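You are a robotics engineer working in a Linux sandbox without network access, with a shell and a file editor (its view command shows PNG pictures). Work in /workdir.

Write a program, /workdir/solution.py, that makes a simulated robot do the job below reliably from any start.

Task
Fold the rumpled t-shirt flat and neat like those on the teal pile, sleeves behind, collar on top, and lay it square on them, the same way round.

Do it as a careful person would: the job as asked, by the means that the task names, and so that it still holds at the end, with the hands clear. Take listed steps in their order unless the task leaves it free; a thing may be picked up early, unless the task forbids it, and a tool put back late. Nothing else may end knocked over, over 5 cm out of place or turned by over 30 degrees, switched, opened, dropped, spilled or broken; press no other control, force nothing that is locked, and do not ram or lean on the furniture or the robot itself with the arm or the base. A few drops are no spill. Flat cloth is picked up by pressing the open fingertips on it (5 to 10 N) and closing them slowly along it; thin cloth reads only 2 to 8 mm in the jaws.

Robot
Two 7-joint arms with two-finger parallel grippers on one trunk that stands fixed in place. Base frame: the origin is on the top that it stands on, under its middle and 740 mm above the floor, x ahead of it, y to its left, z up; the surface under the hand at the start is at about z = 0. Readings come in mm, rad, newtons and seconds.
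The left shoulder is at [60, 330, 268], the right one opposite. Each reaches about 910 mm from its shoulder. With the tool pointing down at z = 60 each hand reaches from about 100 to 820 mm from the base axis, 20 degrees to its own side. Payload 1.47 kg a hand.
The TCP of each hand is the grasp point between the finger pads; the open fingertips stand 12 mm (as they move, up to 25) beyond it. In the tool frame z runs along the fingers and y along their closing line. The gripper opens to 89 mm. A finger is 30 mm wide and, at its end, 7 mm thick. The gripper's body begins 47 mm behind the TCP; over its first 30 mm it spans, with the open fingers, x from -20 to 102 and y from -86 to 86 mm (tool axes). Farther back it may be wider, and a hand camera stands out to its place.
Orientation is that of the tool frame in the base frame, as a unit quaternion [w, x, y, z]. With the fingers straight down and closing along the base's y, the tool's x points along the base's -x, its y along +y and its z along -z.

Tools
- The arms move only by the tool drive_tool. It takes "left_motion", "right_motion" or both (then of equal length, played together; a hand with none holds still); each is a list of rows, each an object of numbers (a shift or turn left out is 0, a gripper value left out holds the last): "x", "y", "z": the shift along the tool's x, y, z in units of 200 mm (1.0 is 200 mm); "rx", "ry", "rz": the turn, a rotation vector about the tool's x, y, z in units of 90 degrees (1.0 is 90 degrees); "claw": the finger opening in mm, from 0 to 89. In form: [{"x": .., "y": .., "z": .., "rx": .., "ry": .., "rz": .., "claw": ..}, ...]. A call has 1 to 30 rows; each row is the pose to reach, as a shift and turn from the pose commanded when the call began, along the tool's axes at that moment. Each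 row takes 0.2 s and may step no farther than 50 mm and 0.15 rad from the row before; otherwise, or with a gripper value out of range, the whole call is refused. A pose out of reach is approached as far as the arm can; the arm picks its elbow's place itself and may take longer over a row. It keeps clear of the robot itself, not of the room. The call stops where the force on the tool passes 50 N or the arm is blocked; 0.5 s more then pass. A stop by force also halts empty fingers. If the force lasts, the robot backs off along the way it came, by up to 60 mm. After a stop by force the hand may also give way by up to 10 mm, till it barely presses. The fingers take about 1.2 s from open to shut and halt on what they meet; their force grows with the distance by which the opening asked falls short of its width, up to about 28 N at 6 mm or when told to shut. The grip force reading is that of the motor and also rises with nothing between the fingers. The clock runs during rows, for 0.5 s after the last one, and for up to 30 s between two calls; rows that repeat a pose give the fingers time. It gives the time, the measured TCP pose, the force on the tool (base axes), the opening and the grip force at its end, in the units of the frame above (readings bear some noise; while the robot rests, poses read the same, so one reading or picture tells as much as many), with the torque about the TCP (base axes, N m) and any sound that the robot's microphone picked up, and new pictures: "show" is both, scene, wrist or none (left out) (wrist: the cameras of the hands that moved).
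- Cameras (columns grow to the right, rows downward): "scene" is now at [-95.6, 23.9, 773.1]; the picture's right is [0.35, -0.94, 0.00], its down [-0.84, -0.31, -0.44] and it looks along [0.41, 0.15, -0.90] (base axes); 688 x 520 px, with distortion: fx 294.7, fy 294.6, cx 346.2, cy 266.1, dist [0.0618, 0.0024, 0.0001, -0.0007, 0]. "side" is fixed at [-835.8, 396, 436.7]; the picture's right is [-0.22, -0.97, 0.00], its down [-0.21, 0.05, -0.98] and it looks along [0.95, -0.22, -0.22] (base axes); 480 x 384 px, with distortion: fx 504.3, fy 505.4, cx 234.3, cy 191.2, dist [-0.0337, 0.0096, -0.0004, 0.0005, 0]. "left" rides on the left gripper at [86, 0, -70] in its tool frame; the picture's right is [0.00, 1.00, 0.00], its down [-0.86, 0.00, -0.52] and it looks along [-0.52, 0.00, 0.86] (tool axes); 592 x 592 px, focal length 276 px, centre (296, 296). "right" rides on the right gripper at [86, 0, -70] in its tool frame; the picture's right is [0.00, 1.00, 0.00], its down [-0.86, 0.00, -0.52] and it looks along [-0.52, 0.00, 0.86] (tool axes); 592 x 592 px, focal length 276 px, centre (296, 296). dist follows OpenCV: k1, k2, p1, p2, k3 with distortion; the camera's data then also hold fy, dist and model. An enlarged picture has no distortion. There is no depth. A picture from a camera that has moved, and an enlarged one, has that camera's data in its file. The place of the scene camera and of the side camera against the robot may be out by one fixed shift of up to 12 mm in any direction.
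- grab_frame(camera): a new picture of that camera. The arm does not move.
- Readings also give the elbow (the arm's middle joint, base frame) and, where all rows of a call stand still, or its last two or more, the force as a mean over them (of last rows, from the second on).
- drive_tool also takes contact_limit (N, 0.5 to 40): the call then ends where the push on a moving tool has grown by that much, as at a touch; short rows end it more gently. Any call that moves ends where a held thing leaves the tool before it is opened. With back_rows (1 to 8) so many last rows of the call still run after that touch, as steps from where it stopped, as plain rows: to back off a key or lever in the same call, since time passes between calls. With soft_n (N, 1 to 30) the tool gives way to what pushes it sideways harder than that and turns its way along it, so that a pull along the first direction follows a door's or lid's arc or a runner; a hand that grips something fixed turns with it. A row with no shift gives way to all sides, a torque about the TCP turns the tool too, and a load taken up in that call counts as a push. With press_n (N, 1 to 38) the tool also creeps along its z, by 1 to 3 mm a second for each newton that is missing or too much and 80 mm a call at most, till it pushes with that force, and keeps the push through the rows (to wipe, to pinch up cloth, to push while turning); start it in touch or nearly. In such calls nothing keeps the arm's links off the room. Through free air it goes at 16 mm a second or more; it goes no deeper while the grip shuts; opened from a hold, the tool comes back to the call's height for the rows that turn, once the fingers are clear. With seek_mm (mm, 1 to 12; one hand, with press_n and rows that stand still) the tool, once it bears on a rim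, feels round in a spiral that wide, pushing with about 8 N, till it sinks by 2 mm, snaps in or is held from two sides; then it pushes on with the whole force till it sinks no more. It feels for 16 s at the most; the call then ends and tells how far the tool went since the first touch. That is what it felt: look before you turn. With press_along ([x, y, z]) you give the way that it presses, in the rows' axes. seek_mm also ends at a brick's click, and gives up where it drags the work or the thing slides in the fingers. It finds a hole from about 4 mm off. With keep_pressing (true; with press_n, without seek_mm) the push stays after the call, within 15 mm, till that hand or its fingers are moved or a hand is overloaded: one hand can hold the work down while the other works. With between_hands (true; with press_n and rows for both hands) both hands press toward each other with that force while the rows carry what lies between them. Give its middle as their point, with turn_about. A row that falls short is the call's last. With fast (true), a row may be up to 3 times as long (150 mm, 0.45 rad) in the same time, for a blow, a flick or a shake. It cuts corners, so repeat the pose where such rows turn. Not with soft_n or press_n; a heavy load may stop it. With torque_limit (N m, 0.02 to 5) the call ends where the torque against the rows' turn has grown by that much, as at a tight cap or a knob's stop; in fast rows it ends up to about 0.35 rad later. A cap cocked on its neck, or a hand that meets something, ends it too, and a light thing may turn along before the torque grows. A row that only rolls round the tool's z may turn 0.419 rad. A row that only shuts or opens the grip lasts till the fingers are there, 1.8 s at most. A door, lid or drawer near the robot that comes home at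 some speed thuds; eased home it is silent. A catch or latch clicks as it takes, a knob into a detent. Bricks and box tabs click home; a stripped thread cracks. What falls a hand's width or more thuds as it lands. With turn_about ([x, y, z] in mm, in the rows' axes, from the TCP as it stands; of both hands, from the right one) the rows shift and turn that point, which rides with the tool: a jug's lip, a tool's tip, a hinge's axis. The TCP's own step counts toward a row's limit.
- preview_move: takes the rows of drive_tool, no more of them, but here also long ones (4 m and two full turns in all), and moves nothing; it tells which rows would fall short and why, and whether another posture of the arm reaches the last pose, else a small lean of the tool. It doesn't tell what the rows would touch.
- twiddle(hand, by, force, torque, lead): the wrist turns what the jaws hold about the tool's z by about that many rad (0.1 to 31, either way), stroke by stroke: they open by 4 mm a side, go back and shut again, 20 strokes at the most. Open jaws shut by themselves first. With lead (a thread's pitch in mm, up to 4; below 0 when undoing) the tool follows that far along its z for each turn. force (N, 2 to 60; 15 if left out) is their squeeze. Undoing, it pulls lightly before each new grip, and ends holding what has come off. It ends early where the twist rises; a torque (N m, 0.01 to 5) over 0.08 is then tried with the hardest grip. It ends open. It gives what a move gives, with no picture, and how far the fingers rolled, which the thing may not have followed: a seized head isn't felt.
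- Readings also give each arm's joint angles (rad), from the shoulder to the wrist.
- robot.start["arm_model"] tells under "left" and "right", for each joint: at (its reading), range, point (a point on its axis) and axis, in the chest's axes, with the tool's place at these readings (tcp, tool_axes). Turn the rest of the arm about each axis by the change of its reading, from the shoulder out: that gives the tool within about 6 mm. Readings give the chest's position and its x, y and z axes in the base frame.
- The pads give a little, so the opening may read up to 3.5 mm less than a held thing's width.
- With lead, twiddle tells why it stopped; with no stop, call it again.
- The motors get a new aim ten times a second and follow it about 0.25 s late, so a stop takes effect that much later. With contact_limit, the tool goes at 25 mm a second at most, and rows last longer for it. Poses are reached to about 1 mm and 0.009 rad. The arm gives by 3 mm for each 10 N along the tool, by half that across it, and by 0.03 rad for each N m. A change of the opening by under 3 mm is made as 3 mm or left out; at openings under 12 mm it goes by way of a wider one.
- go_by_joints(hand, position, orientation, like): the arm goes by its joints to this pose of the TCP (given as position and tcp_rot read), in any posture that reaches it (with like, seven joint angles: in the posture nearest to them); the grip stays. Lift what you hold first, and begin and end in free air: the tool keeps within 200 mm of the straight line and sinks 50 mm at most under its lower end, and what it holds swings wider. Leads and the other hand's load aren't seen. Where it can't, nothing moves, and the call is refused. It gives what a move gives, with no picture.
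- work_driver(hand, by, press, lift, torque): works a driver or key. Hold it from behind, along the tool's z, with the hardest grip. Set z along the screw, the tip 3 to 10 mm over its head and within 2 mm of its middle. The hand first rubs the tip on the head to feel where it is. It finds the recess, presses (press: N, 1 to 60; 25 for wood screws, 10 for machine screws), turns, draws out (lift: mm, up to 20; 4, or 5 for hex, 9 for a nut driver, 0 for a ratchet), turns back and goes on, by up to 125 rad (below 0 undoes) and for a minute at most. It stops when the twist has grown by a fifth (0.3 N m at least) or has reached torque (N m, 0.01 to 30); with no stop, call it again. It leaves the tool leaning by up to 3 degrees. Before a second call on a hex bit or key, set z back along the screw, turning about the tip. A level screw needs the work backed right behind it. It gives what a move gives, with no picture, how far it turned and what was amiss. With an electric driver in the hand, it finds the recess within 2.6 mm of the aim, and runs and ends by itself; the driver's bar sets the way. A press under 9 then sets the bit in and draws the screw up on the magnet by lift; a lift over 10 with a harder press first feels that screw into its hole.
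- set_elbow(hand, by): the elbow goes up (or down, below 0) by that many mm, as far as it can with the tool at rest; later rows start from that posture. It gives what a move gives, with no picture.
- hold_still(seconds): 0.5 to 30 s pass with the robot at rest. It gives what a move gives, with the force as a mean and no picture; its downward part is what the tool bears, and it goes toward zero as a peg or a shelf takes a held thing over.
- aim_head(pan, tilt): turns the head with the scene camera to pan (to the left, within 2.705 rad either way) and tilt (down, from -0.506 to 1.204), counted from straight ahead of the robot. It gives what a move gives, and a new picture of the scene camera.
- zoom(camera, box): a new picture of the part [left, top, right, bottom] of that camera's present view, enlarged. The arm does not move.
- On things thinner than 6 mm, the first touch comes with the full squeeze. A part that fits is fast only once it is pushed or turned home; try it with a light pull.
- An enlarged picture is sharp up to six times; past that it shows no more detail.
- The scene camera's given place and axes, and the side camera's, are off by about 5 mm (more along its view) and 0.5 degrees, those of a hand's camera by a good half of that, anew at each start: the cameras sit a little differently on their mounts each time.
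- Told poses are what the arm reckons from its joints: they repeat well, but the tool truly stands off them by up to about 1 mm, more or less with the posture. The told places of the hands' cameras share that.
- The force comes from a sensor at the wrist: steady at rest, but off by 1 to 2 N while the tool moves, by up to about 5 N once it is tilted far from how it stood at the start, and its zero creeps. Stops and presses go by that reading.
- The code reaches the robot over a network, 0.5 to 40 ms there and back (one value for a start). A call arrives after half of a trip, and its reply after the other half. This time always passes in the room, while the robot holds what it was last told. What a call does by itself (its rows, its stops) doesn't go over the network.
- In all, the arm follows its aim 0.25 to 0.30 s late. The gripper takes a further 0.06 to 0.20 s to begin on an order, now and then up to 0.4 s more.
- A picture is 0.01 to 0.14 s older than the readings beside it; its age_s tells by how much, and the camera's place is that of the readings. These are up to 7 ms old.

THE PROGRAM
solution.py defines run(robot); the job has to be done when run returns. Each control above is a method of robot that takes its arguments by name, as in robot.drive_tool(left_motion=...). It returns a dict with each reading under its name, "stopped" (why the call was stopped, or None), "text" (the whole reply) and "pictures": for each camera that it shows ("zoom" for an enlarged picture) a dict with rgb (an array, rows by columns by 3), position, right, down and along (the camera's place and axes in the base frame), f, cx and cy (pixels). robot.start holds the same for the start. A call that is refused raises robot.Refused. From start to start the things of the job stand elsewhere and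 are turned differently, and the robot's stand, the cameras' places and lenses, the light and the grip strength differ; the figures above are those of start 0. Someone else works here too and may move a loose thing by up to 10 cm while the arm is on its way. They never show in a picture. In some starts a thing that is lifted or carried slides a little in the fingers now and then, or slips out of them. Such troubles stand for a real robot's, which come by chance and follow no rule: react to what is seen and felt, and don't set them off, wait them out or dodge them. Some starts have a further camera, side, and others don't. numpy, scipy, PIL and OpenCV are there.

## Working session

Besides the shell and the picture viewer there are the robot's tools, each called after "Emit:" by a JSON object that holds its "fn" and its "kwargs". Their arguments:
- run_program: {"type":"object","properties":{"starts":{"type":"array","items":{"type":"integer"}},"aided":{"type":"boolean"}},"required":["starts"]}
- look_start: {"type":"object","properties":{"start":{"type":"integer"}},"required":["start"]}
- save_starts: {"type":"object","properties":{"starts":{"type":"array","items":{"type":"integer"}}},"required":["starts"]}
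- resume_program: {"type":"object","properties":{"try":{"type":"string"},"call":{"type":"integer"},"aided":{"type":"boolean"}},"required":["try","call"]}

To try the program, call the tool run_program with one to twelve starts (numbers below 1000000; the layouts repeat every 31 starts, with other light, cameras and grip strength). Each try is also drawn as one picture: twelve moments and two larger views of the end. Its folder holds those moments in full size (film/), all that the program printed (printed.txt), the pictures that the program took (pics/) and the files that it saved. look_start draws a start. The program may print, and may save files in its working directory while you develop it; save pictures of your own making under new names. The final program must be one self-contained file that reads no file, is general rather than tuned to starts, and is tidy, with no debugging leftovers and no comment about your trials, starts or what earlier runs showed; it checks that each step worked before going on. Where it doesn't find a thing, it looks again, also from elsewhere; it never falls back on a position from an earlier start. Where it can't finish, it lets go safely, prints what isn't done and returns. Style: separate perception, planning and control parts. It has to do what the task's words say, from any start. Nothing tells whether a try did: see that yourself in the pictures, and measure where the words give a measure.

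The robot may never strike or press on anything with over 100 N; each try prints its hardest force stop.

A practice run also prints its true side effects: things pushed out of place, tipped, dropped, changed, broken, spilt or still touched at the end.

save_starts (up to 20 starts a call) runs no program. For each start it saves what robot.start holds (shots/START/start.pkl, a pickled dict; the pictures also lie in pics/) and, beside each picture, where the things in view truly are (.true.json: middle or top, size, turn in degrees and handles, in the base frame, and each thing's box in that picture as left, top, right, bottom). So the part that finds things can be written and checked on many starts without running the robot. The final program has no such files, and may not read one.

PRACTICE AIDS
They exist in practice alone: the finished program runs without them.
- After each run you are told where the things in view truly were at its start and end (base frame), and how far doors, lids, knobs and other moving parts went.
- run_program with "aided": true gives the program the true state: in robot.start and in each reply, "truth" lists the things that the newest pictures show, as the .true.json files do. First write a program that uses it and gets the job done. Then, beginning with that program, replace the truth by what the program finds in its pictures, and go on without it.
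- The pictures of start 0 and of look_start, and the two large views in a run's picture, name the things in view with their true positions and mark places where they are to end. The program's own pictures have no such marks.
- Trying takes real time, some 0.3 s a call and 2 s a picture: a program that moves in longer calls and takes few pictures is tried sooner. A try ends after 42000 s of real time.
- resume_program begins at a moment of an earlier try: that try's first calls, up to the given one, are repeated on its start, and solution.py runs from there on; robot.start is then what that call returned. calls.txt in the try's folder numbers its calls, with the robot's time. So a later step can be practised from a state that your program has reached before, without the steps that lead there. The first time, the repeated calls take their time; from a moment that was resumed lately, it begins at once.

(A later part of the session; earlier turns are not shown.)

```bash
cd /workdir; ls; wc -l src/*; cat build.sh; cat dev/x14.py; cat dev/overlay.py
```

```text
__pycache__
build.sh
cmd
dev
exp
old
pics
runs
shots
sim
solution.py
src
start0
tools
view
   80 src/a_head.py
  378 src/b_sight.py
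  381 src/c_arms.py
  314 src/d_errands.py
  415 src/e_control.py
 1568 total
#!/bin/bash
# build.sh out [overlay files...]
out=$1; shift; cd /workdir; cat src/*.py "$@" > $out


# ---- experiment 14
ROUNDS = 14
_pack = Shirt.pack
def pack(self, heading):
    r = _pack(self, heading); fold = straight_line(self.outline.facing(heading + 180), 120)
    if fold is None: print('      no fold edge'); return r
    frame = Frame(fold.origin, heading + wrap(2 * (fold.heading - 90 - heading)) / 2)
    middle, cells = self.print_in(frame), frame.local(self.cells)
    if middle is None: return r
    length = cells[np.abs(cells[:, 1] - middle[1]) < 70, 0].max()
    pack = Frame(frame.world((length / 2, middle[1])), frame.heading); t = true_shirt()
    print(f'      PACK {brief(pack)} length {length:.0f} print {middle[0]:.0f}', t and ('neck', brief(pack.local(np.array(t['neck']))), 'own', brief(pack.local(np.array(t['own_corners'])))))
    return r
Shirt.pack = pack
ROUNDS = 13
_inspect = Job.inspect
def inspect(self):
    r = _inspect(self)
    if r:
        try:
            b, pile = self.body, self.planner.pile
            spots = [pile.world(s) for s in ((-85, 68), (-85, -68), (65, -68), (65, 68), (-10, 0))]
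            plan = first_of(self.planner.can([Stop(raised(s, z), hd, 0, (-30, 0, 30), (-24, 0, 24)) for s in spots for z in (100, 55, 100)], (h,))
                            for h in sorted(HANDS, key=lambda h: -SIDE[h] * pile.origin[1]) for hd in (0, 90, 45, -45))
            if plan:
                h, = plan.flips; b.assume(plan.first); b.grip([h], [0]); out = []
                for k in range(5):
                    b.follow(plan.legs[3 * k]); z = []
                    for limit in (2,):
                        b.drive(b.shifted({h: vec(0, 0, 46 - b.tip(h)[2])}), 3, contact_limit=limit); z.append(round(b.tip(h)[2]))
                    out.append(z); b.drive(b.shifted({h: vec(0, 0, 100 - b.tip(h)[2])}))
                print('PROBED', out); b.drive(b.shifted({h: vec(0, 0, 80)}))
                Stack(self.look(pile.origin), pile.origin).faults(pile)
        except Mishap as m: print('probe', m)
    return r
Job.inspect = inspect


# ---- development overlay
import os, pickle, time
DEV = dict(t0=time.time(), n=0, truth=None, hook=None, calls=0, legs=0)
try:
    START = int(os.path.basename(os.getcwd()).split('start')[1].split('_')[0])
except Exception:
    START = -1
_print = print
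def print(*a):
    head = f"[{DEV.get('t', 0):.0f}s/{time.time() - DEV['t0']:.0f}/#{DEV['calls']}]"
    if START >= 0:
        with open('log.txt', 'a') as f: _print(head, *a, file=f)
    else: _print(head, *a, flush=True)
def keep(tag, pic, **more):
    DEV['n'] += 1
    if START >= 0 or DEV.get('dir'):
        name = f"{DEV.get('dir', '.')}/{DEV['n']:03d}_{tag.replace(' ', '')}"
        cv2.imwrite(name + '.png', pic['rgb'][..., ::-1])
        pickle.dump(dict(pic={k: v for k, v in pic.items() if k != 'rgb'}, truth=DEV['truth'], **more), open(name + '.pkl', 'wb'))
_call = Body.call
def call(self, tool, **k):
    DEV['calls'] += 1
    r = _call(self, tool, **k); DEV['t'] = r.get('t', DEV.get('t', 0))
    if r.get('truth'): DEV['truth'] = r['truth']
    if r.get('stopped'): print('   stopped:', r['stopped'])
    for line in r.get('text', '').split('\n'):
        if tool != 'set_elbow' and any(w in line for w in ('reach', 'sound', 'slid', 'thud')): print('   !', line[:200])
    return r
Body.call = call
def state(b, tag):
    print('  ', tag, *[f"{h[0]}: {b.tip(h).round()} z={b.pose(h)[1][:, 2].round(2)} o={b.now[h + '_opening']} F={b.now[h + '_contact_force']}" for h in HANDS])
def true_shirt():
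    return next((t for t in DEV['truth'] or [] if t['name'] == 'teal t-shirt'), None)
def scene(job, tag, at):
    b = job.body
    if DEV['hook']: return DEV['hook'](tag)
    d = np.array(at, float) - (-100, 0, 780); pan, tilt = np.arctan2(d[1], d[0] + 60), min(1.2, np.arctan2(-d[2], norm(d[:2])))
    if abs(pan - b.now['head pan, tilt'][0]) + abs(tilt - b.now['head pan, tilt'][1]) > 0.35: b.call('aim_head', pan=float(pan), tilt=float(tilt))
    keep(tag + '_scene', b.call('zoom', camera='scene', box=[140, 105, 548, 415])['pictures']['zoom'])
_look = Job.look
def look(self, place):
    p = _look(self, place); pile = self.planner and self.planner.pile; e = self.done[-1] if self.done else None
    keep('look', p, pile=pile and (pile.origin, pile.heading), last=e.name if e else 'start', heading=e and e.landing[0].heading + 90 * e.collar); return p
Job.look = look
_mp = Job.measure_pile
def measure_pile(self, place):
    r = _mp(self, place)
    print('pile', r and (self.planner.pile.origin.round(1), round(self.planner.pile.heading, 1), self.planner.sides), [(t['centre'], t['yaw'] + 90) for t in DEV['truth'] or [] if t['name'].startswith('folded')])
    return r
Job.measure_pile = measure_pile
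def brief(x):
    return (x.origin.round().tolist(), round(float(x.heading))) if isinstance(x, Frame) else (None if x is None else np.round(x).tolist())
def logged(name):
    f = getattr(Shirt, name)
    def g(self, *a):
        r = f(self, *a); print('     ', name, brief(r)); return r
    setattr(Shirt, name, g)
for _n in ('shoulders', 'hem', 'body', 'fold_line', 'end_places', 'pack', 'print_in'): logged(_n)
_options = Job.options
def options(self, shirt):
    if shirt:
        e = shirt.ends(); t = true_shirt()
        print(f"shirt (picture {DEV['n']}) at {shirt.middle.round()} area {len(shirt.cells) * 4 / 100:.0f} seen {shirt.outline.seen.mean():.2f} len {norm(e[0] - e[1]):.0f}")
        if START >= 0:
            with open('states.txt', 'a') as f: f.write(f"{DEV['n']}\n")
        if t: print('      truth', {k: t[k] for k in ('own_corners', 'neck', 'top_z')})
    for e in _options(self, shirt):
        if e is None: print('   an option has no plan')
        yield e
Job.options = options
_co = Job.carry_out
def carry_out(self, e, shirt):
    print('ERRAND', e.name, e.collar, e.hands, 'pinch', e.pinch.centre.round(), round(e.pinch.heading), round(e.pinch.gap), 'landing', e.landing[0].centre.round(), e.landing[-3].centre.round(), round(e.landing[0].heading), e.plan.flips)
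    DEV.update(job=self, errand=e, legs=0)
    _co(self, e, shirt)
Job.carry_out = carry_out
_pinch = Body.pinch
def pinch(self, hands, opening, force=7):
    try: _pinch(self, hands, opening, force)
    finally:
        state(self, 'pinched'); DEV['legs'] = 1
        if DEV['hook']: DEV['hook']('pinched')
        elif DEV['errand'].name in ('stack',):
            for h in hands: keep('pinched_' + h, self.picture(h))
Body.pinch = pinch
_ch = Body.check_hold
def check_hold(self, hands):
    if DEV['legs']:
        DEV['legs'] += 1; e = DEV['errand']; state(self, 'held')
        if DEV['hook'] or e.name == 'stack' or (e.name == 'halve' and DEV['legs'] in (3, 6)):
            scene(DEV['job'], e.name, raised(e.landing[0].centre, 170))
            if e.name == 'stack' and not DEV['hook']: keep('held', self.picture(hands[0]))
    _ch(self, hands)
Body.check_hold = check_hold
_sf = Stack.faults
def faults(self, pile):
    r = _sf(self, pile); t = true_shirt(); print('STACKED', r, t)
    if self.cells is not None: print('   seen extent', pile.local(self.cells).min(0).round(), pile.local(self.cells).max(0).round(), 'prints', [pile.local(c.mean(0)).round() for c in self.view.prints()])
    if t: print('   local corners', pile.local(np.array(t.get('corners', [[0, 0]]))).round().tolist(), 'neck', pile.local(np.array(t['neck'])).round(), 'own', pile.local(np.array(t['own_corners'])).round().tolist())
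    scene(DEV['job'], 'final', raised(pile.origin, 50))
    if not DEV['hook']:
        b = DEV['job'].body
        for h in HANDS: keep('final_' + h, b.picture(h))
    return r
Stack.faults = faults
_hanging = hanging
def hanging(picture, left, right):
    r = _hanging(picture, left, right); print('      hanging', r); keep('hang', picture, left=left, right=right); return r
_adj = Job.adjust
def adjust(self, e):
    e = _adj(self, e); print('      fitted', e.landing[0].centre.round(), e.landing[-3].centre.round(), round(e.landing[0].heading), round(e.landing[0].gap)); return e
Job.adjust = adjust
_slide = Job.slide_pile
def slide_pile(self, a, b):
    print('SLIDE', a.round(), b.round()); _slide(self, a, b); state(self.body, 'slid')
Job.slide_pile = slide_pile
```

```bash
cd /workdir; cat src/a_head.py; cat src/b_sight.py
```

```text
"""Fold a rumpled t-shirt and lay it on the pile of folded ones.

The shirt is hung from its corners till its hem or shoulders show, and is laid out
open by them, front up.  Lifted along a line across its chest, it is laid down halved.
Both hands then pinch it along one side and lay it on the pile in a zigzag, which tucks
both sides and sleeves underneath.  A look after every step decides the next one.

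Lengths are in mm and angles in degrees (joint angles in rad), in the base frame.
"""
import contextlib
import itertools
from dataclasses import dataclass, replace

import cv2
import numpy as np
from scipy import ndimage
from scipy.spatial import cKDTree
from scipy.spatial.transform import Rotation

HANDS = ("left", "right")
OTHER = {"left": "right", "right": "left"}
SIDE = {"left": 1, "right": -1}


# ======================================================================= geometry

def vec(*values):
    return np.array(values, float)


def norm(v):
    return np.linalg.norm(v, axis=-1)


def unit(v):
    v = np.asarray(v, float)
    return v / np.maximum(norm(v), 1e-9)[..., None]


def toward(heading):
    return vec(np.cos(np.radians(heading)), np.sin(np.radians(heading)))


def heading_of(v):
    v = np.asarray(v)
    return np.degrees(np.arctan2(v[..., 1], v[..., 0]))


def wrap(angle):
    return (angle + 180) % 360 - 180


def raised(points, z):
    """The same places on the table, at height z."""
    points = np.asarray(points, float)[..., :2]
    return np.concatenate([points, np.full(points.shape[:-1] + (1,), float(z))], -1)


def rectangle(ahead, aside, step=25):
    """Points that cover the ranges ahead x aside."""
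    ticks = [np.linspace(a, b, int(abs(b - a) / step) + 2) for a, b in (ahead, aside)]
    return np.array(list(itertools.product(*ticks)))


@dataclass
class Frame:
    """A place and a heading on the table; local points are (ahead, to the left)."""
    origin: np.ndarray
    heading: float

    def axes(self):
        return np.array([toward(self.heading), toward(self.heading + 90)])

    def world(self, local):
        return self.origin + np.asarray(local, float) @ self.axes()

    def local(self, points):
        return (np.asarray(points)[..., :2] - self.origin) @ self.axes().T


# ===================================================================== the garment

# A folded shirt's own frame has its origin in the middle, and the collar ahead.
PACK_LENGTH, PACK_WIDTH = 226, 188
PILE_TOP = 42
PILE_OUTLINE = [(95, 0), (98, 28), (105, 48), (95, 59), (84, 87), (-97, 82), (-108, 68), (-110, 0)]
PILE_PRINT = vec(-26, 0)

# Half of the open shirt's upper edge, from the middle of the collar.
NECK_OUTLINE = [(0, 0), (3, 30), (12, 52), (0, 64), (-27, 140)]
BODY_WIDTH, BODY_LENGTH, SLEEVE_SPAN = 320, 412, 526
SHOULDER_SPAN, HEM_SPAN, FOLD_SPAN = 250, 272, 245      # between the two hands' pinches
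PRINT_RADIUS, PRINT_TO_FOLD = 28, 83
FOLD_DRIFT = 9          # a fold forms so much farther from the robot than it is pinched
HALF_OPEN = 69000       # least area of a shirt on which a hem or shoulders can be told


# ====================================================================== perception

CELL = 2                # size of a cell in the maps of the table
MAP_CORNER = vec(-100, -900)
GRID = MAP_CORNER + CELL * np.moveaxis(np.indices((400, 900)), 0, -1)
NUDGES = np.array(list(itertools.product((0, -1, 1), (0, -1, 1), (0, -0.6, 0.6))))


def pixels(picture, points):
    """Where points of the base frame show in a picture."""
    rays = points - picture["position"]
    depth = np.maximum(rays @ picture["along"], 1)
    return np.stack([picture["f"] * (rays @ picture[axis]) / depth + picture[centre] - 0.5
                     for axis, centre in (("right", "cx"), ("down", "cy"))], -1)


def sample(layer, points):
    """The values of a map at places on the table."""
    cells = np.round((np.asarray(points) - MAP_CORNER) / CELL).astype(int)
    return layer[tuple(np.clip(cells[..., i], 0, layer.shape[i] - 1) for i in (0, 1))]


def hull_mask(points):
    """The cells within the convex hull of the points."""
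    cells = np.round((points - MAP_CORNER) / CELL).astype(np.int32)[:, ::-1].copy()
    return cv2.fillConvexPoly(np.zeros(GRID.shape[:2], np.uint8), cv2.convexHull(cells), 1) > 0


def depth_inside(mask):
    """How far each cell lies inside the mask."""
    return CELL * cv2.distanceTransform(mask.astype(np.uint8), cv2.DIST_L2, 5)


def blobs(mask, least_area):
    """The connected parts of a mask, largest first."""
    count, labels, stats, _ = cv2.connectedComponentsWithStats(mask.astype(np.uint8))
    areas = stats[:, cv2.CC_STAT_AREA]
    return [labels == i for i in sorted(range(1, count), key=lambda i: -areas[i]) if areas[i] >= least_area]


def straight_line(points, least_length):
    """The line through most of the points as a frame, or None if they cover too little of it."""
    if len(points) < 20:
        return None
    pairs = itertools.combinations(points[np.linspace(0, len(points) - 1, 12).astype(int)], 2)
    on = max((np.abs(Frame(a, heading_of(b - a)).local(points)[:, 1]) < 4 for a, b in pairs), key=np.sum)
    middle = points[on].mean(0)
    line = Frame(middle, heading_of(np.linalg.svd(points[on] - middle, full_matrices=False)[2][0]))
    covered = 10 * len(np.unique(line.local(points[on])[:, 0] // 10))
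    return line if covered >= least_length else None


def sort_colours(rgb):
    """Masks of the cloth, the wooden top and the print on the cloth."""
    smooth = cv2.GaussianBlur(np.ascontiguousarray(rgb), (0, 0), 0.7).astype(np.float32)
    chroma = smooth / (smooth.sum(2, keepdims=True) + 12)
    r, g, b = chroma.transpose(2, 0, 1)
    teal = (np.minimum(g, 1.15 * b) - r > 0.11) & (g > 0.72 * b)
    teal = ndimage.binary_dilation(ndimage.binary_opening(teal), iterations=2, mask=g > r + 0.02)
    warm = (r - b > 0.13) & (r - g > 0.03)
    yellow = g - b > (np.median((g - b)[warm]) + 0.055 if warm.any() else 0.2)
    wood = warm & ~yellow
    nooks = cv2.morphologyEx(teal.astype(np.uint8), cv2.MORPH_CLOSE, np.ones((45, 45))) > 0
    cloth = teal | ndimage.binary_dilation(ndimage.binary_opening(nooks & yellow & ~teal, iterations=3))
    for hole in blobs(ndimage.binary_fill_holes(cloth) & ~cloth, 1):
        if wood[hole].mean() < 0.5:
            cloth |= hole
    return cloth, wood & ~cloth, cloth & ~teal & (r > b + 0.1)


def colours_at(picture, points):
    """The masks of sort_colours at a grid of points in the base frame."""
    places = pixels(picture, points).astype(np.float32)
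    return [cv2.remap(mask.astype(np.float32), places, None, cv2.INTER_LINEAR) > 0.5
            for mask in sort_colours(picture["rgb"])]


def pile_points(pile, margin):
    half = vec(PACK_LENGTH, PACK_WIDTH) / 2 + margin
    return pile.world(rectangle((-half[0], half[0]), (-half[1], half[1]), 10))


class View:
    """What pictures show on a level plane, as maps; a known pile is blanked out."""

    def __init__(self, pictures, height, pile=None):
        self.cloth, self.wood, self.ink = (np.zeros(GRID.shape[:2], bool) for _ in range(3))
        for picture in pictures:
            cloth, wood, ink = colours_at(picture, raised(GRID, height))
            if pile is not None:
                eye, foot = np.array(picture["position"]), pile_points(pile, 10)
                top = eye[:2] + (foot - eye[:2]) * (eye[2] - height) / (eye[2] - PILE_TOP)
                cloth &= ~hull_mask(np.r_[foot, top])
            self.cloth |= cloth
            self.wood |= wood
            self.ink |= ink & cloth
        self.cloth &= ~self.wood

    def prints(self):
        """The cells of each print in view."""
        return [GRID[blob] for blob in blobs(self.ink, 800 / CELL ** 2)]

    def bare(self, points):
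        """Whether the wood shows at places that ought to be covered."""
        return len(points) > 0 and sample(self.wood, points).mean() > 0.06


class Outline:
    """The edge of cloth regions, as far as it stands against the wood."""

    def __init__(self, regions, wood):
        points, normals, bearings = [], [], []
        for region in regions:
            contour = max(cv2.findContours(region.astype(np.uint8), cv2.RETR_EXTERNAL,
                                           cv2.CHAIN_APPROX_NONE)[0], key=len)
            edge = ndimage.gaussian_filter1d(MAP_CORNER + CELL * contour[:, 0, ::-1], 1, 0, mode="wrap")
            near, far = (unit(np.roll(edge, k, 0) - np.roll(edge, -k, 0)) @ [[0, 1], [-1, 0]] for k in (3, 22))
            outward = 1 if sample(region, edge + 5 * near).mean() < 0.5 else -1
            points.append(edge + outward * near * CELL / 2)
            normals.append(outward * near)
            bearings.append(heading_of(outward * far))
        self.points, self.normals, self.bearings = map(np.concatenate, (points, normals, bearings))
        self.seen = sample(depth_inside(~wood), self.points) < 14

    def seeds(self):
        """Frames all along the edge, heading outward."""
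        return np.c_[self.points, self.bearings][::2]

    def fit(self, half_shape, seeds):
        """The frame in which a symmetric shape lies best on the edge, and its misfit."""
        corners = np.array(half_shape, float)
        sides = [(np.linspace(a, b, int(norm(b - a) / 7) + 2)[1:], unit(b - a) @ [[0, -1], [1, 0]])
                 for a, b in zip(corners, corners[1:])]
        shape = np.concatenate([np.c_[run, np.tile(normal, (len(run), 1))] for run, normal in sides])
        shape = np.r_[shape, shape * (1, -1, 1, -1)]
        spots, normals = shape[:, 0] + 1j * shape[:, 1], shape[:, 2] + 1j * shape[:, 3]
        tree = cKDTree(np.c_[self.points, 10 * self.normals])

        def misfit(poses):
            turn = np.exp(1j * np.radians(poses[..., 2:]))
            at, facing = poses[..., :1] + 1j * poses[..., 1:2] + turn * spots, 10 * turn * normals
            apart = tree.query(np.stack([at.real, at.imag, facing.real, facing.imag], -1),
                               distance_upper_bound=20)[0]
            return np.minimum(apart, 20).mean(-1)

        poses = seeds[np.argsort(misfit(seeds))[:10]]
        for step in (6, 6, 4, 4, 2, 2, 1, 1, 0.5):
            tries = poses[:, None] + step * NUDGES
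            poses = tries[np.arange(len(poses)), misfit(tries).argmin(1)]
        best = poses[misfit(poses).argmin()]
        return Frame(best[:2], wrap(best[2])), misfit(best)

    def nearest(self, place):
        return self.points[norm(self.points - place).argmin()]

    def facing(self, heading):
        """The points at which the edge faces this way."""
        return self.points[self.normals @ toward(heading) > 0.85]


def find_table(view):
    """The cells of the wooden top."""
    wood = ndimage.binary_opening(view.wood, iterations=4)
    parts = blobs(wood | ndimage.binary_dilation(view.cloth, iterations=4), 1)
    return hull_mask(GRID[parts[0] & wood]) if parts and (parts[0] & wood).any() else None


def find_pile(pictures, height=PILE_TOP - 5):
    """The frame of the pile's top shirt, told by its print and its outline, or None."""
    view = View(pictures, height)
    regions, found = blobs(view.cloth, 8000 / CELL ** 2), []
    for middle in [cells.mean(0) for cells in view.prints() if regions]:
        seeds = np.array([(*(middle - PILE_PRINT[0] * toward(h)), h) for h in range(0, 360, 6)])
        frame, misfit = Outline(regions, view.wood).fit(PILE_OUTLINE, seeds)
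        if misfit < 11 and norm(frame.local(middle) - PILE_PRINT) < 20:
            found.append((misfit, frame))
    return min(found, key=lambda f: f[0])[1] if found else None


class Shirt:
    """The loose shirt as it lies on the table."""

    def __init__(self, view, region, table):
        self.view, self.region, self.table, self.cells = view, region, table, GRID[region]
        self.outline = Outline([region], view.wood)
        self.middle = (self.cells.min(0) + self.cells.max(0)) / 2
        self.core = GRID[depth_inside(region) > 20]
        self.area = len(self.cells) * CELL ** 2

    @classmethod
    def find(cls, pictures, table, pile):
        view = View(pictures, 4, pile)
        regions = [r for r in blobs(view.cloth, 9000 / CELL ** 2) if table[r].mean() > 0.3]
        return cls(view, regions[0], table) if regions else None

    def inward(self, point, depth):
        """A place so far inside the edge point, and the heading in which that sticks out."""
        out = unit(point - self.cells[norm(self.cells - point) < 45].mean(0))
        return point - depth * out, heading_of(out)

    def hidden(self):
        """The points of the outline that lie on the table and were not seen against it."""
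        return self.outline.points[~self.outline.seen & (sample(depth_inside(self.table), self.outline.points) > 15)]

    def covers(self, frame, ahead, aside):
        return sample(self.region, frame.world(rectangle(ahead, aside, 10))).mean() > 0.96

    def bulk(self, points):
        """The area of cloth around each point; it is small where a part sticks out."""
        return cKDTree(self.cells[::4]).query_ball_point(points, 45, return_length=True) * 4 * CELL ** 2

    def corners(self):
        """Where along the outline parts stick out, the most pointed first."""
        edge, found = self.outline.points, []
        bulk = self.bulk(edge)
        for i in np.argsort(bulk):
            if bulk[i] < 2500 and all(norm(edge[i] - edge[k]) > 60 for k in found):
                found.append(i)
        return found

    def tips(self, held, way):
        """Places to hang the shirt from, the pointed and outlying ones first.

        What hung lowest is a free corner, so places far from the line last held count most.
        Of two alike, the one is chosen that turns the shirt round when it is drawn this way.
        """
        edge, tips = self.outline.points[self.outline.seen], []
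        hung = 0 if held is None else norm(edge[:, None] - held).min(1) - 0.15 * way * edge[:, 1]
        for point in edge[np.argsort(self.bulk(edge) / 20 - norm(edge - self.cells.mean(0)) - 1.5 * hung)]:
            if all(norm(point - other) > 70 for other in tips):
                tips.append(point)
        return tips[:6]

    def ends(self):
        """The two places on the edge that lie farthest apart."""
        edge = self.outline.points[::2]
        apart = norm(edge[:, None] - edge)
        return edge[list(np.unravel_index(apart.argmax(), apart.shape))]

    def shoulders(self):
        """Where to pinch the shoulders, if the collar's shape shows in the outline."""
        neck, misfit = self.outline.fit(NECK_OUTLINE, self.outline.seeds())
        if misfit > 4.2 or not self.covers(neck, (-90, -45), (-90, 90)):
            return None
        ahead = np.interp(SHOULDER_SPAN / 2, *np.array(NECK_OUTLINE).T[::-1])
        edges = [self.outline.nearest(neck.world((ahead, side * SHOULDER_SPAN / 2))) for side in (1, -1)]
        return np.array(edges) - 14 * toward(neck.heading)

    def hem(self):
        """Where to pinch the hem: a straight edge that leaves a long one at a square corner."""
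        edge, ends, found = self.outline.points, self.ends(), []
        for a, b in itertools.permutations(self.corners(), 2):
            length = norm(edge[a] - edge[b])
            if not 205 < length < BODY_WIDTH + 10:
                continue
            way = 1 if (b - a) % len(edge) < len(edge) / 2 else -1
            run = edge[(a + way * np.arange(way * (b - a) % len(edge))) % len(edge)]
            back = edge[(a - way * np.arange(5, 90)) % len(edge)]
            line = straight_line(run[norm(run - edge[a]) < 0.66 * length], 0.45 * length)
            side = straight_line(back, 120)
            if line is None or side is None:
                continue
            aslant = abs(wrap(2 * (line.heading - side.heading) - 180)) / 2
            dents = line.local(run[8:])[:, 1] * np.sign(line.local(side.origin)[1])
            was_held = norm(ends - edge[b]).min() < 30
            if aslant < 28 and -56 < dents.min() and dents.max() < (55 if was_held and aslant < 10 else 16):
                doubt = aslant + 2 * dents.max() - dents.min() / 3 + 15 * (not was_held)
                square = edge[a] + 20 * unit(line.origin - edge[a]) + 11 * unit(side.origin - edge[a])
                found.append((doubt, [square, self.inward(edge[b], 24)[0]]))
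        return np.array(min(found, key=lambda f: f[0])[1]) if found else None

    def body(self, heading):
        """The frame on the middle line of a shirt that lies open along this heading.

        It heads to the end at which sleeves stand out; if none do, the heading is kept.
        """
        guess, sides = Frame(self.cells.mean(0), heading), []
        for side in (1, -1):
            points = self.outline.facing(heading + 90 * side)
            sides.append(straight_line(points[np.abs(guess.local(points)[:, 1] - side * 155) < 40], 70))
        if not all(sides):
            return None
        turns = [wrap(2 * (line.heading - heading)) / 2 for line in sides]
        body = Frame((sides[0].origin + sides[1].origin) / 2, heading + np.mean(turns))
        width = body.local(sides[0].origin)[1] - body.local(sides[1].origin)[1]
        if abs(turns[0] - turns[1]) > 20 or not -45 < width - BODY_WIDTH < 20:
            return None
        cells = body.local(self.cells)
        sleeves = cells[np.abs(cells[:, 1]) > BODY_WIDTH / 2 + 10, 0] - np.median(cells[:, 0])
        reverse = len(sleeves) > 600 / CELL ** 2 and np.median(sleeves) < -40
        return Frame(body.origin, body.heading + 180 * reverse)

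    def print_in(self, frame):
        """The print's middle in a frame that heads to the collar, told by its lower rim."""
        for cells in map(frame.local, self.view.prints()):
            rim = np.percentile(cells[:, 0], 1)
            return vec(rim + PRINT_RADIUS, np.median(cells[cells[:, 0] < rim + PRINT_RADIUS, 1]))
        return None

    def fold_line(self, body):
        """The frame on the line about which to halve the open shirt, if its front is up."""
        middle = self.print_in(body)
        if middle is None or abs(middle[1]) > 30:
            return None
        below = PRINT_TO_FOLD + FOLD_DRIFT * toward(body.heading)[0]
        fold = Frame(body.world((middle[0] - below, middle[1] / 2)), body.heading)
        chest = fold.world(rectangle((50, 145), (-90, 90), 10))
        return fold if self.covers(fold, (-30, 50), (-130, 130)) and not self.view.bare(chest) else None

    def end_places(self, body, end, span):
        """Where to pinch the open shirt at its collar end (1) or its hem (-1)."""
        cells, places = body.local(GRID[self.region & self.table]), []
        for aside in (span / 2, -span / 2):
            strip = cells[np.abs(cells[:, 1] - aside) < 4, 0]
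            if not len(strip):
                return None
            places.append((end * ((end * strip).max() - 15), aside))
        return body.world(places)

    def pack(self, heading):
        """The frame of the shirt if it lies neatly halved, front up, with its collar about this way."""
        fold = straight_line(self.outline.facing(heading + 180), 170)
        if fold is None:
            return None
        frame = Frame(fold.origin, heading + wrap(2 * (fold.heading - 90 - heading)) / 2)
        middle, cells = self.print_in(frame), frame.local(self.cells)
        if middle is None:
            return None
        length = cells[np.abs(cells[:, 1] - middle[1]) < 70, 0].max()
        pack = Frame(frame.world((length / 2, middle[1])), frame.heading)
        neat = abs(length - PACK_LENGTH) < 22 and abs(middle[0] - length / 2 - PILE_PRINT[0]) < 22
        return pack if neat and not self.view.bare(pack.world(rectangle((-90, 60), (-135, 135), 10))) else None


def hanging(picture, left, right):
    """How far the shirt hangs down between two points, and whether it shows its whole back."""
    across, down = np.meshgrid(np.linspace(0.1, 0.9, 50), np.arange(30, BODY_LENGTH + 15, 4))
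    cloth, _, ink = colours_at(picture, left + across[..., None] * (right - left) - down[..., None] * vec(0, 0, 1))
    length = max(down[cloth.mean(1) > 0.2, 0], default=BODY_LENGTH)
    return max(length, 300), cloth[down < 325].mean() > 0.97 and ink.sum() < 20


class Stack:
    """The pile with the folded shirt on it."""

    def __init__(self, picture, near):
        self.view = View([picture], PILE_TOP + 15)
        self.regions = [GRID[region] for region in blobs(self.view.cloth, 15000 / CELL ** 2)]
        self.cells = min(self.regions, key=lambda cells: norm(cells.mean(0) - near), default=None)

    def faults(self, pile):
        """What is wrong with the shirt, in words."""
        if len(self.regions) != 1:
            return ["it is not on the pile"]
        faults, cells, size = [], pile.local(self.cells), vec(PACK_LENGTH, PACK_WIDTH)
        if (np.abs(cells).max(0) > size / 2 + 18).any() or (np.ptp(cells, axis=0) > size + 27).any():
            faults.append("it sticks out over the pile")
        if not any((np.abs(pile.local(ink.mean(0)) - PILE_PRINT) < (26, 20)).all() for ink in self.view.prints()):
            faults.append("its front is not on top in the middle")
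        return faults
```

```bash
cd /workdir; cat src/c_arms.py
```

```text
# ================================================================ planning: the arms

FINGERTIP = 25          # from the TCP to the tips of the shut fingers
ROOM_X = (-170, 625)    # the arms keep between these, clear of the walls
SAFE_GAP = 20           # least clearance of a planned move
MOST_SAG = 60           # of an elbow, before it is raised again
TRIES_PER_ROUTE = 5
ROLLS = np.arange(-60, 61, 15)
PITCHES = vec(-42, -24, -12, 0, 12, 24, 42)
LEANS = np.array(list(itertools.product(ROLLS, PITCHES)), float)

# The mast of the head and its foot, as balls.
MAST = np.array([(-150 * f, 0, 780 * f) for f in np.linspace(0, 0.9, 14)]
                + [(x, 0, 70) for x in (30, 55, 80)])
MAST_RADIUS = 18

# The balls that stand for an arm, from its column to its fingertips.
HAND_BALLS = np.array([(0, 0, -247, 40), (0, 0, -200, 40), (0, 0, -155, 40), (0, 0, -110, 42),
                       (0, 25, -75, 28), (0, -25, -75, 28), (86, 0, -85, 24), (55, 0, -110, 18),
                       (-45, 0, -120, 22), (0, 30, -28, 20), (0, -30, -28, 20), (0, 0, 5, 16)], float)
RADII = np.r_[[78] * 4, [72] * 2, [52] * 4, [48] * 2, [45] * 5, [40] * 2, HAND_BALLS[:, 3]]
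TRUNK, LIMB, HAND = slice(0, 8), slice(6, None), slice(17, None)


def tool_axes(heading, roll, pitch, flip):
    """Tool orientations whose fingers close across the heading.

    Roll swings the fingertips to the left of the heading, pitch swings them against
    it; the camera lies along the heading, or opposite if flipped.
    """
    angles = np.stack(np.broadcast_arrays(heading, roll, pitch), -1)
    down = np.diag([-1.0, 1, -1] if flip else [1.0, -1, -1])
    return Rotation.from_euler("ZXY", angles, degrees=True).as_matrix() @ down


class Arm:
    """Kinematics and shape of one arm; every method takes a batch of postures."""

    def __init__(self, start, hand):
        model, chest = start["arm_model"][hand], np.array(start["chest position"], float)
        self.zero, self.limits = np.array(model["at"]), np.array(model["range"])
        self.points, self.axes = np.array(model["point"]) + chest, unit(model["axis"])
        self.tcp = np.array(model["tcp"]) + chest
        self.tool = Rotation.from_matrix(np.array(model["tool_axes"]).T).as_matrix()
        self.skews = [np.cross(np.eye(3), axis) for axis in self.axes]
        self.shoulder = self.points[0]
        self.to_elbow = np.sign(self.axes[4] @ (self.points[3] - self.points[4]))
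        self.roll_sense = -np.sign(self.axes[6] @ self.tool[:, 2])

    def forward(self, q):
        """TCP, tool axes, and the point and axis of each joint."""
        turn, shift = np.broadcast_to(np.eye(3), (len(q), 3, 3)), np.zeros((len(q), 3))
        points, axes = [], []
        for i, skew in enumerate(self.skews):
            points.append(turn @ self.points[i] + shift)
            axes.append(turn @ self.axes[i])
            angle = (q[:, i] - self.zero[i])[:, None, None]
            turn = turn @ (np.eye(3) + np.sin(angle) * skew + (1 - np.cos(angle)) * (skew @ skew))
            shift = points[-1] - turn @ self.points[i]
        return turn @ self.tcp + shift, turn @ self.tool, np.stack(points, 1), np.stack(axes, 1)

    def solve(self, tcp, tool, q, steps, elbow_up):
        """Joint angles that reach the poses from q, and by how far they miss.

        Without elbow_up the joints take the least motion, as the robot's own do.
        """
        spare = np.broadcast_to(0.03 * elbow_up * np.eye(7)[2][:, None], (len(q), 7, 1))
        for _ in range(steps):
            at, axes, points, joints = self.forward(q)
            twist = 0.5 * np.cross(axes, tool, axis=1).sum(2)
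            error = np.concatenate([(tcp - at) / 300, twist, -0.03 * q[:, 2:3]], 1)
            jacobian = np.concatenate([np.cross(joints, at[:, None] - points) / 300, joints, spare], 2)
            step = np.linalg.solve(jacobian @ jacobian.transpose(0, 2, 1) + 1e-4 * np.eye(7),
                                   jacobian @ error[..., None])[..., 0]
            step *= np.minimum(1, 0.4 / (np.abs(step).max(1, keepdims=True) + 1e-9))
            q = np.clip(q + step, self.limits[:, 0] + 0.05, self.limits[:, 1] - 0.05)
        at, axes = self.forward(q)[:2]
        return q, norm(tcp - at) + 200 * np.linalg.norm(tool - axes, axis=(1, 2))

    def reach(self, tcp, tool, wrist=None):
        """Elbow-up postures; wrist is the camera's heading counted from the arm's own."""
        bearing = heading_of(tcp - 200 * tool[:, :, 2] - self.shoulder)
        if wrist is None:
            wrist = wrap(heading_of(tool[:, :, 0]) - bearing)
        q = np.tile(vec(0, -0.2, 0, 1.9, 0, 1.4, 0), (len(tcp), 1))
        q[:, 0] = np.radians(bearing) * np.sign(self.axes[0, 2])
        q[:, 6] = np.radians(wrist) * self.roll_sense
        return self.solve(tcp, tool, q, 14, True)

    def elbow_sag(self, q):
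        """How far the elbow stands aside from its highest place."""
        points = self.forward(q[None])[2][0] - self.shoulder
        return abs(points[3] @ unit(np.cross(points[4], (0, 0, 1))))

    def straightened(self, a, b, splits=3):
        """Postures from a to b between which the tool keeps near the straight line."""
        tcp, tool = self.forward(np.array([a, (a + b) / 2, b]))[:2]
        between = (tcp[0] + tcp[2]) / 2
        if norm(tcp[1] - between) < 45 or not splits:
            return [a, b]
        q, miss = self.solve(between[None], tool[1:2], (a + b)[None] / 2, 10, True)
        if miss[0] > 3:
            return [a, b]
        return self.straightened(a, q[0], splits - 1) + self.straightened(q[0], b, splits - 1)[1:]

    def balls(self, q):
        tcp, tool, points, axes = self.forward(q)
        shoulder, wrist, elbow = points[:, 0], points[:, 4], (points[:, 2] + points[:, 3]) / 2
        centres = ([shoulder * (1, 1, f) for f in (0.15, 0.4, 0.65, 0.9)]
                   + [shoulder + axes[:, 1] * d for d in (-35, 35)]
                   + [shoulder + (points[:, 2] - shoulder) * f for f in (0.25, 0.5, 0.75, 1)]
                   + [elbow + axes[:, 3] * d for d in (-55, 55)]
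                   + [wrist + axes[:, 4] * self.to_elbow * d for d in (300, 240, 180, 120, 60)]
                   + [wrist + axes[:, 5] * d for d in (-30, 30)]
                   + [tcp + tool @ ball[:3] for ball in HAND_BALLS])
        return np.stack(centres, 1)


def own_gap(balls):
    """Clearance of an arm from the mast, its own trunk, the walls and the table."""
    mast = norm(balls[:, LIMB, None] - MAST) - RADII[LIMB, None] - MAST_RADIUS
    trunk = norm(balls[:, HAND, None] - balls[:, None, TRUNK]) - RADII[HAND, None] - RADII[TRUNK]
    walls = np.minimum(balls[..., 0] - ROOM_X[0], ROOM_X[1] - balls[..., 0]) - RADII
    table = (balls[..., 2] - RADII)[:, 6:-3] + 10
    return np.min([mast.min((1, 2)), trunk.min((1, 2)), walls.min(1), table.min(1)], 0)


def touches(balls, pile):
    """Whether a hand would touch the pile."""
    hand = balls[:, HAND]
    outside = np.concatenate([np.abs(pile.local(hand)) - vec(PACK_LENGTH, PACK_WIDTH) / 2 - 4,
                              hand[..., 2:] - PILE_TOP], -1)
    return (norm(np.maximum(outside, 0)) < RADII[HAND] + 3).any(1)


def mutual_gaps(left, right):
    """Clearance between each posture of one arm and each of the other."""
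    a, b = (balls.reshape(-1, 3).astype(np.float32) for balls in (left, right))
    squares = (a * a).sum(1)[:, None] + (b * b).sum(1) - 2 * a @ b.T
    apart = np.sqrt(np.maximum(squares, 0)) - np.tile(RADII, len(right)).astype(np.float32)
    apart = apart.reshape(len(left), len(RADII), -1) - RADII[:, None].astype(np.float32)
    return apart.min(1).reshape(len(left), len(right), -1).min(2)


@dataclass
class Stop:
    """A place for the fingertips: of one hand, or of both with the left one gap ahead.

    The fingers close across the heading.  Roll and pitch are (least, best, most).
    """
    centre: np.ndarray
    heading: float
    gap: float = 0
    roll: tuple = (-60, 0, 60)
    pitch: tuple = (-45, 0, 45)

    def tip(self, hand):
        return self.centre + np.r_[toward(self.heading), 0] * SIDE[hand] * self.gap / 2


@dataclass
class Plan:
    """For each stop of a route the hands' (TCP, tool axes) on the way there.

    With them go the joint angles at both ends, and the side of each hand's camera.
    """
    legs: list
    first: dict
    last: dict
    flips: dict


def fill_in(route, hands):
    """The route with stops added between distant ones, and where its own stops lie."""
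    filled, marks = [route[0]], [0]
    for before, stop in zip(route, route[1:]):
        longest = max(norm(stop.tip(h) - before.tip(h)) for h in hands)
        parts = int(max(longest / 130, abs(stop.heading - before.heading) / 30)) + 1
        for f in np.arange(1, parts + 1) / parts:
            filled.append(Stop(*(np.add(a, np.subtract(b, a) * f)
                                 for a, b in zip(vars(before).values(), vars(stop).values()))))
        marks.append(len(filled) - 1)
    return filled, marks


def rows_between(start, goal, stride=47):
    """Poses in steps small enough for one row each, alike in number for both hands."""
    turns = {h: Rotation.from_matrix(start[h][1].T @ goal[h][1]).as_rotvec() for h in goal}
    count = max(int(max(norm(goal[h][0] - start[h][0]) / stride, norm(turns[h]) / 0.14)) + 1 for h in goal)
    return [{h: (start[h][0] + (goal[h][0] - start[h][0]) * f,
                 start[h][1] @ Rotation.from_rotvec(turns[h] * f).as_matrix()) for h in goal}
            for f in np.arange(1, count + 1) / count]


def crowding(gap):
    """The cost of coming this near to something."""
    return np.where(gap < SAFE_GAP, 1e4, (np.maximum(60 - gap, 0) / 10) ** 2)


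def cheapest_leans(costs):
    """The cheapest sequence of leans that changes gradually: (cost, choices or None)."""
    grid = (len(ROLLS), len(PITCHES)) * costs[0].ndim
    totals = [costs[0].reshape(grid)]
    for cost in costs[1:]:
        best = totals[-1]
        for axis in range(len(grid)):
            shape = [5 if a == axis else 1 for a in range(len(grid))]
            best = ndimage.grey_erosion(best, structure=-vec(4, 1, 0, 1, 4).reshape(shape),
                                        mode="constant", cval=1e5)
        totals.append(cost.reshape(grid) + best)
    if totals[-1].min() >= 1e4:
        return np.inf, None
    cells, chosen, change = np.moveaxis(np.indices(grid), 0, -1), [], 0
    for total in totals[::-1]:
        index = np.argmin(total + change)
        steps = np.abs(cells - np.unravel_index(index, grid))
        change = np.where(steps.max(-1) > 2, 1e5, (steps ** 2).sum(-1))
        chosen.append(np.unravel_index(index, costs[0].shape))
    return totals[-1].min(), chosen[::-1]


class Postures:
    """Chooses how the tools lean along a route, so that the arms reach and stay clear."""

    def __init__(self, start):
        self.arms = {h: Arm(start, h) for h in HANDS}
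        self.rest, self.aside = (
            {h: self.arms[h].reach(vec(x, y * SIDE[h], 410)[None], tool_axes(0, 0, 0, 0)[None])[0][0]
             for h in HANDS} for x, y in ((380, 400), (310, 580)))

    def discomfort(self, hand, q, balls):
        """The cost of postures of one arm: for being cramped, and for coming near to things."""
        off_axis = norm((balls[:, HAND][:, :2].mean(1) - self.arms[hand].shoulder)[:, :2]) - 70
        awkward = np.maximum(np.c_[0.45 - q[:, 5], 0.5 - q[:, 3], q[:, 3] - 2.85], 0) @ (15, 20, 20)
        return crowding(np.minimum(own_gap(balls), off_axis)) + awkward

    def options(self, hand, route, flip, pile):
        """For each stop and each lean: its cost, pose, joint angles and balls."""
        arm = self.arms[hand]
        tips, headings = np.array([s.tip(hand) for s in route]), np.array([s.heading for s in route])
        ranges = np.array([(s.roll, s.pitch) for s in route], float)[:, None]
        allowed = ((LEANS > ranges[..., 0] - 5) & (LEANS < ranges[..., 2] + 5)).all(2)
        stop, lean = np.nonzero(allowed)
        tool = tool_axes(headings[stop], *LEANS[lean].T, flip)
        tcp = tips[stop] - FINGERTIP * tool[:, :, 2]
        wrist = headings + 180 * flip - heading_of(tips - arm.shoulder)
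        q, miss = arm.reach(tcp, tool, (wrist + wrap(wrist[0]) - wrist[0])[stop])
        balls = arm.balls(q)
        leaning = ((LEANS[lean] - ranges[stop, 0, :, 1]) / (30, 15)) ** 2
        cost = self.discomfort(hand, q, balls) + leaning.sum(1)
        good = (miss < 1) & (cost < 1e4) & (~touches(balls, pile) if pile else True)
        return [tuple(a[good & (stop == k)] for a in (lean, cost, tcp, tool, q, balls))
                for k in range(len(route))]

    @staticmethod
    def lean_costs(options, idle):
        """For each stop the cost of every choice of leans for the moving hands, or None."""
        tables = []
        for at_stop in zip(*options.values()):
            leans, costs, _, _, _, balls = zip(*at_stop)
            table = np.full((len(LEANS),) * len(leans), 1e5)
            if len(leans) == 2:
                table[np.ix_(*leans)] = costs[0][:, None] + costs[1] + crowding(mutual_gaps(*balls))
            else:
                table[leans[0]] = costs[0] + crowding(mutual_gaps(balls[0], idle)[:, 0])
            if table.min() >= 1e4:
                return None
            tables.append(table)
        return tables

    def least_gap(self, traces):
        """The least clearance while the arms pass through these postures together."""
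        left, right = (self.arms[h].balls(np.array(traces[h])) for h in HANDS)
        apart = norm(left[:, :, None] - right[:, None]) - RADII[:, None] - RADII
        return min(apart.min(), own_gap(left).min(), own_gap(right).min())

    def step(self, row, joints):
        """The joint angles after a row, moved as the robot would; None if it is missed."""
        moved = {h: self.arms[h].solve(tcp[None], tool[None], joints[h][None], 3, False)
                 for h, (tcp, tool) in row.items()}
        if all(miss[0] < 3 for _, miss in moved.values()):
            return {**joints, **{h: q[0] for h, (q, _) in moved.items()}}
        return None

    def sagged(self, hand, q, share=1):
        """Whether an elbow has to be raised, which is sooner where the arm is near to something."""
        sag = self.arms[hand].elbow_sag(q) / (share * MOST_SAG)
        return sag > 1 or (sag > 0.6 and own_gap(self.arms[hand].balls(q[None]))[0] < 2 * SAFE_GAP)

    def rows_till_sag(self, rows, joints):
        """How many of the rows can be driven before an elbow has to be raised."""
        for k, row in enumerate(rows):
            joints = self.step(row, joints)
            if joints and any(self.sagged(h, joints[h]) for h in row):
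                return k + 1
            if joints is None:
                break
        return len(rows)

    def track(self, poses, joints):
        """How many of the poses are reached clear of everything, and the joint angles there."""
        now = {h: [a[0] for a in self.arms[h].forward(joints[h][None])[:2]] for h in poses[0]}
        for k, goal in enumerate(poses):
            trace = [joints]
            for row in rows_between(now, goal):
                trace.append(self.step(row, trace[-1]))
                if trace[-1] is None:
                    return k, joints
                for h, (tcp, tool) in row.items():
                    if self.sagged(h, trace[-1][h]):
                        q = self.arms[h].solve(tcp[None], tool[None], trace[-1][h][None], 8, True)[0]
                        trace.append({**trace[-1], h: q[0]})
            if self.least_gap({h: [t[h] for t in trace] for h in HANDS}) < SAFE_GAP - 5:
                return k, joints
            now, joints = goal, trace[-1]
        return len(poses), joints

    def plan(self, route, hands, joints, pile, flips=None):
        """A checked plan for a route that keeps off the pile if one is given, or None.

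        With flips the hands go on from the given joint angles with their grip as it is.
        Without, they may start in any posture, and joints only tells of an idle arm.
        """
        route, marks = fill_in(route, hands)
        idle = self.arms[OTHER[hands[0]]].balls(joints[OTHER[hands[0]]][None])
        options = {(h, flip): self.options(h, route, flip, pile)
                   for h in hands for flip in ([flips[h]] if flips else (0, 1))}
        options = {key: value for key, value in options.items() if all(len(o[0]) for o in value)}
        found = []
        for keys in itertools.product(*([key for key in options if key[0] == h] for h in hands)):
            costs = self.lean_costs({key[0]: options[key] for key in keys}, idle)
            if costs:
                found.append((*cheapest_leans(costs), keys, costs))
        for _ in range(TRIES_PER_ROUTE):
            found = sorted((f for f in found if f[1]), key=lambda f: f[0])
            if not found:
                break
            _, cells, keys, costs = found[0]
            picks = [{key[0]: [a[options[key][k][0] == lean][0] for a in options[key][k][2:5]]
                      for key, lean in zip(keys, cell)} for k, cell in enumerate(cells)]
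            poses = [{h: tuple(pick[h][:2]) for h in hands} for pick in picks]
            first = joints if flips else {**joints, **{h: picks[0][h][2] for h in hands}}
            reached, last = self.track(poses, first)
            if reached == len(poses):
                return Plan([poses[a + 1:b + 1] for a, b in zip([-1] + marks, marks)], first, last, dict(keys))
            for k in range(max(reached - 1, 0), reached + 1):
                for axis, lean in enumerate(cells[k]):
                    np.moveaxis(costs[k], axis, 0)[lean] += 15
            found[0] = (*cheapest_leans(costs), keys, costs)
        return None

    def swing(self, hand, start, goal, other, need):
        """The postures by which an empty hand swings clear to the goal, or None."""
        arm = self.arms[hand]
        for way in (arm.straightened(start, goal), np.linspace(start, goal, 4)):
            trace = np.concatenate([np.linspace(a, b, 8) for a, b in zip(way, way[1:])])
            heights = arm.forward(trace)[0][:, 2]
            if (heights.min() >= min(130, heights[0] - 5, heights[-1] - 5)
                    and self.least_gap({hand: trace, OTHER[hand]: [other]}) >= need):
                return [(hand, q) for q in way[1:] if np.abs(goal - start).max() > 0.02]
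        return None

    def swings(self, start, goal, gap=SAFE_GAP - 5):
        """Swings (hand, joint angles) that take both empty hands to the goal, or None."""
        postures = [(start[h], self.rest[h], self.aside[h], goal[h]) for h in HANDS]
        need = min(gap, self.least_gap({h: [start[h]] for h in HANDS}) - 5)
        queue, seen = [((0, 0), [])], {(0, 0)}
        for state, done in queue:
            for target, i in itertools.product((3, 1, 2), (0, 1)):
                after = state[:i] + (target,) + state[i + 1:]
                if after not in seen:
                    way = self.swing(HANDS[i], postures[i][state[i]], postures[i][target],
                                     postures[1 - i][state[1 - i]], need)
                    if way is not None:
                        if after == (3, 3):
                            return done + way
                        seen.add(after)
                        queue.append((after, done + way))
        return None
```

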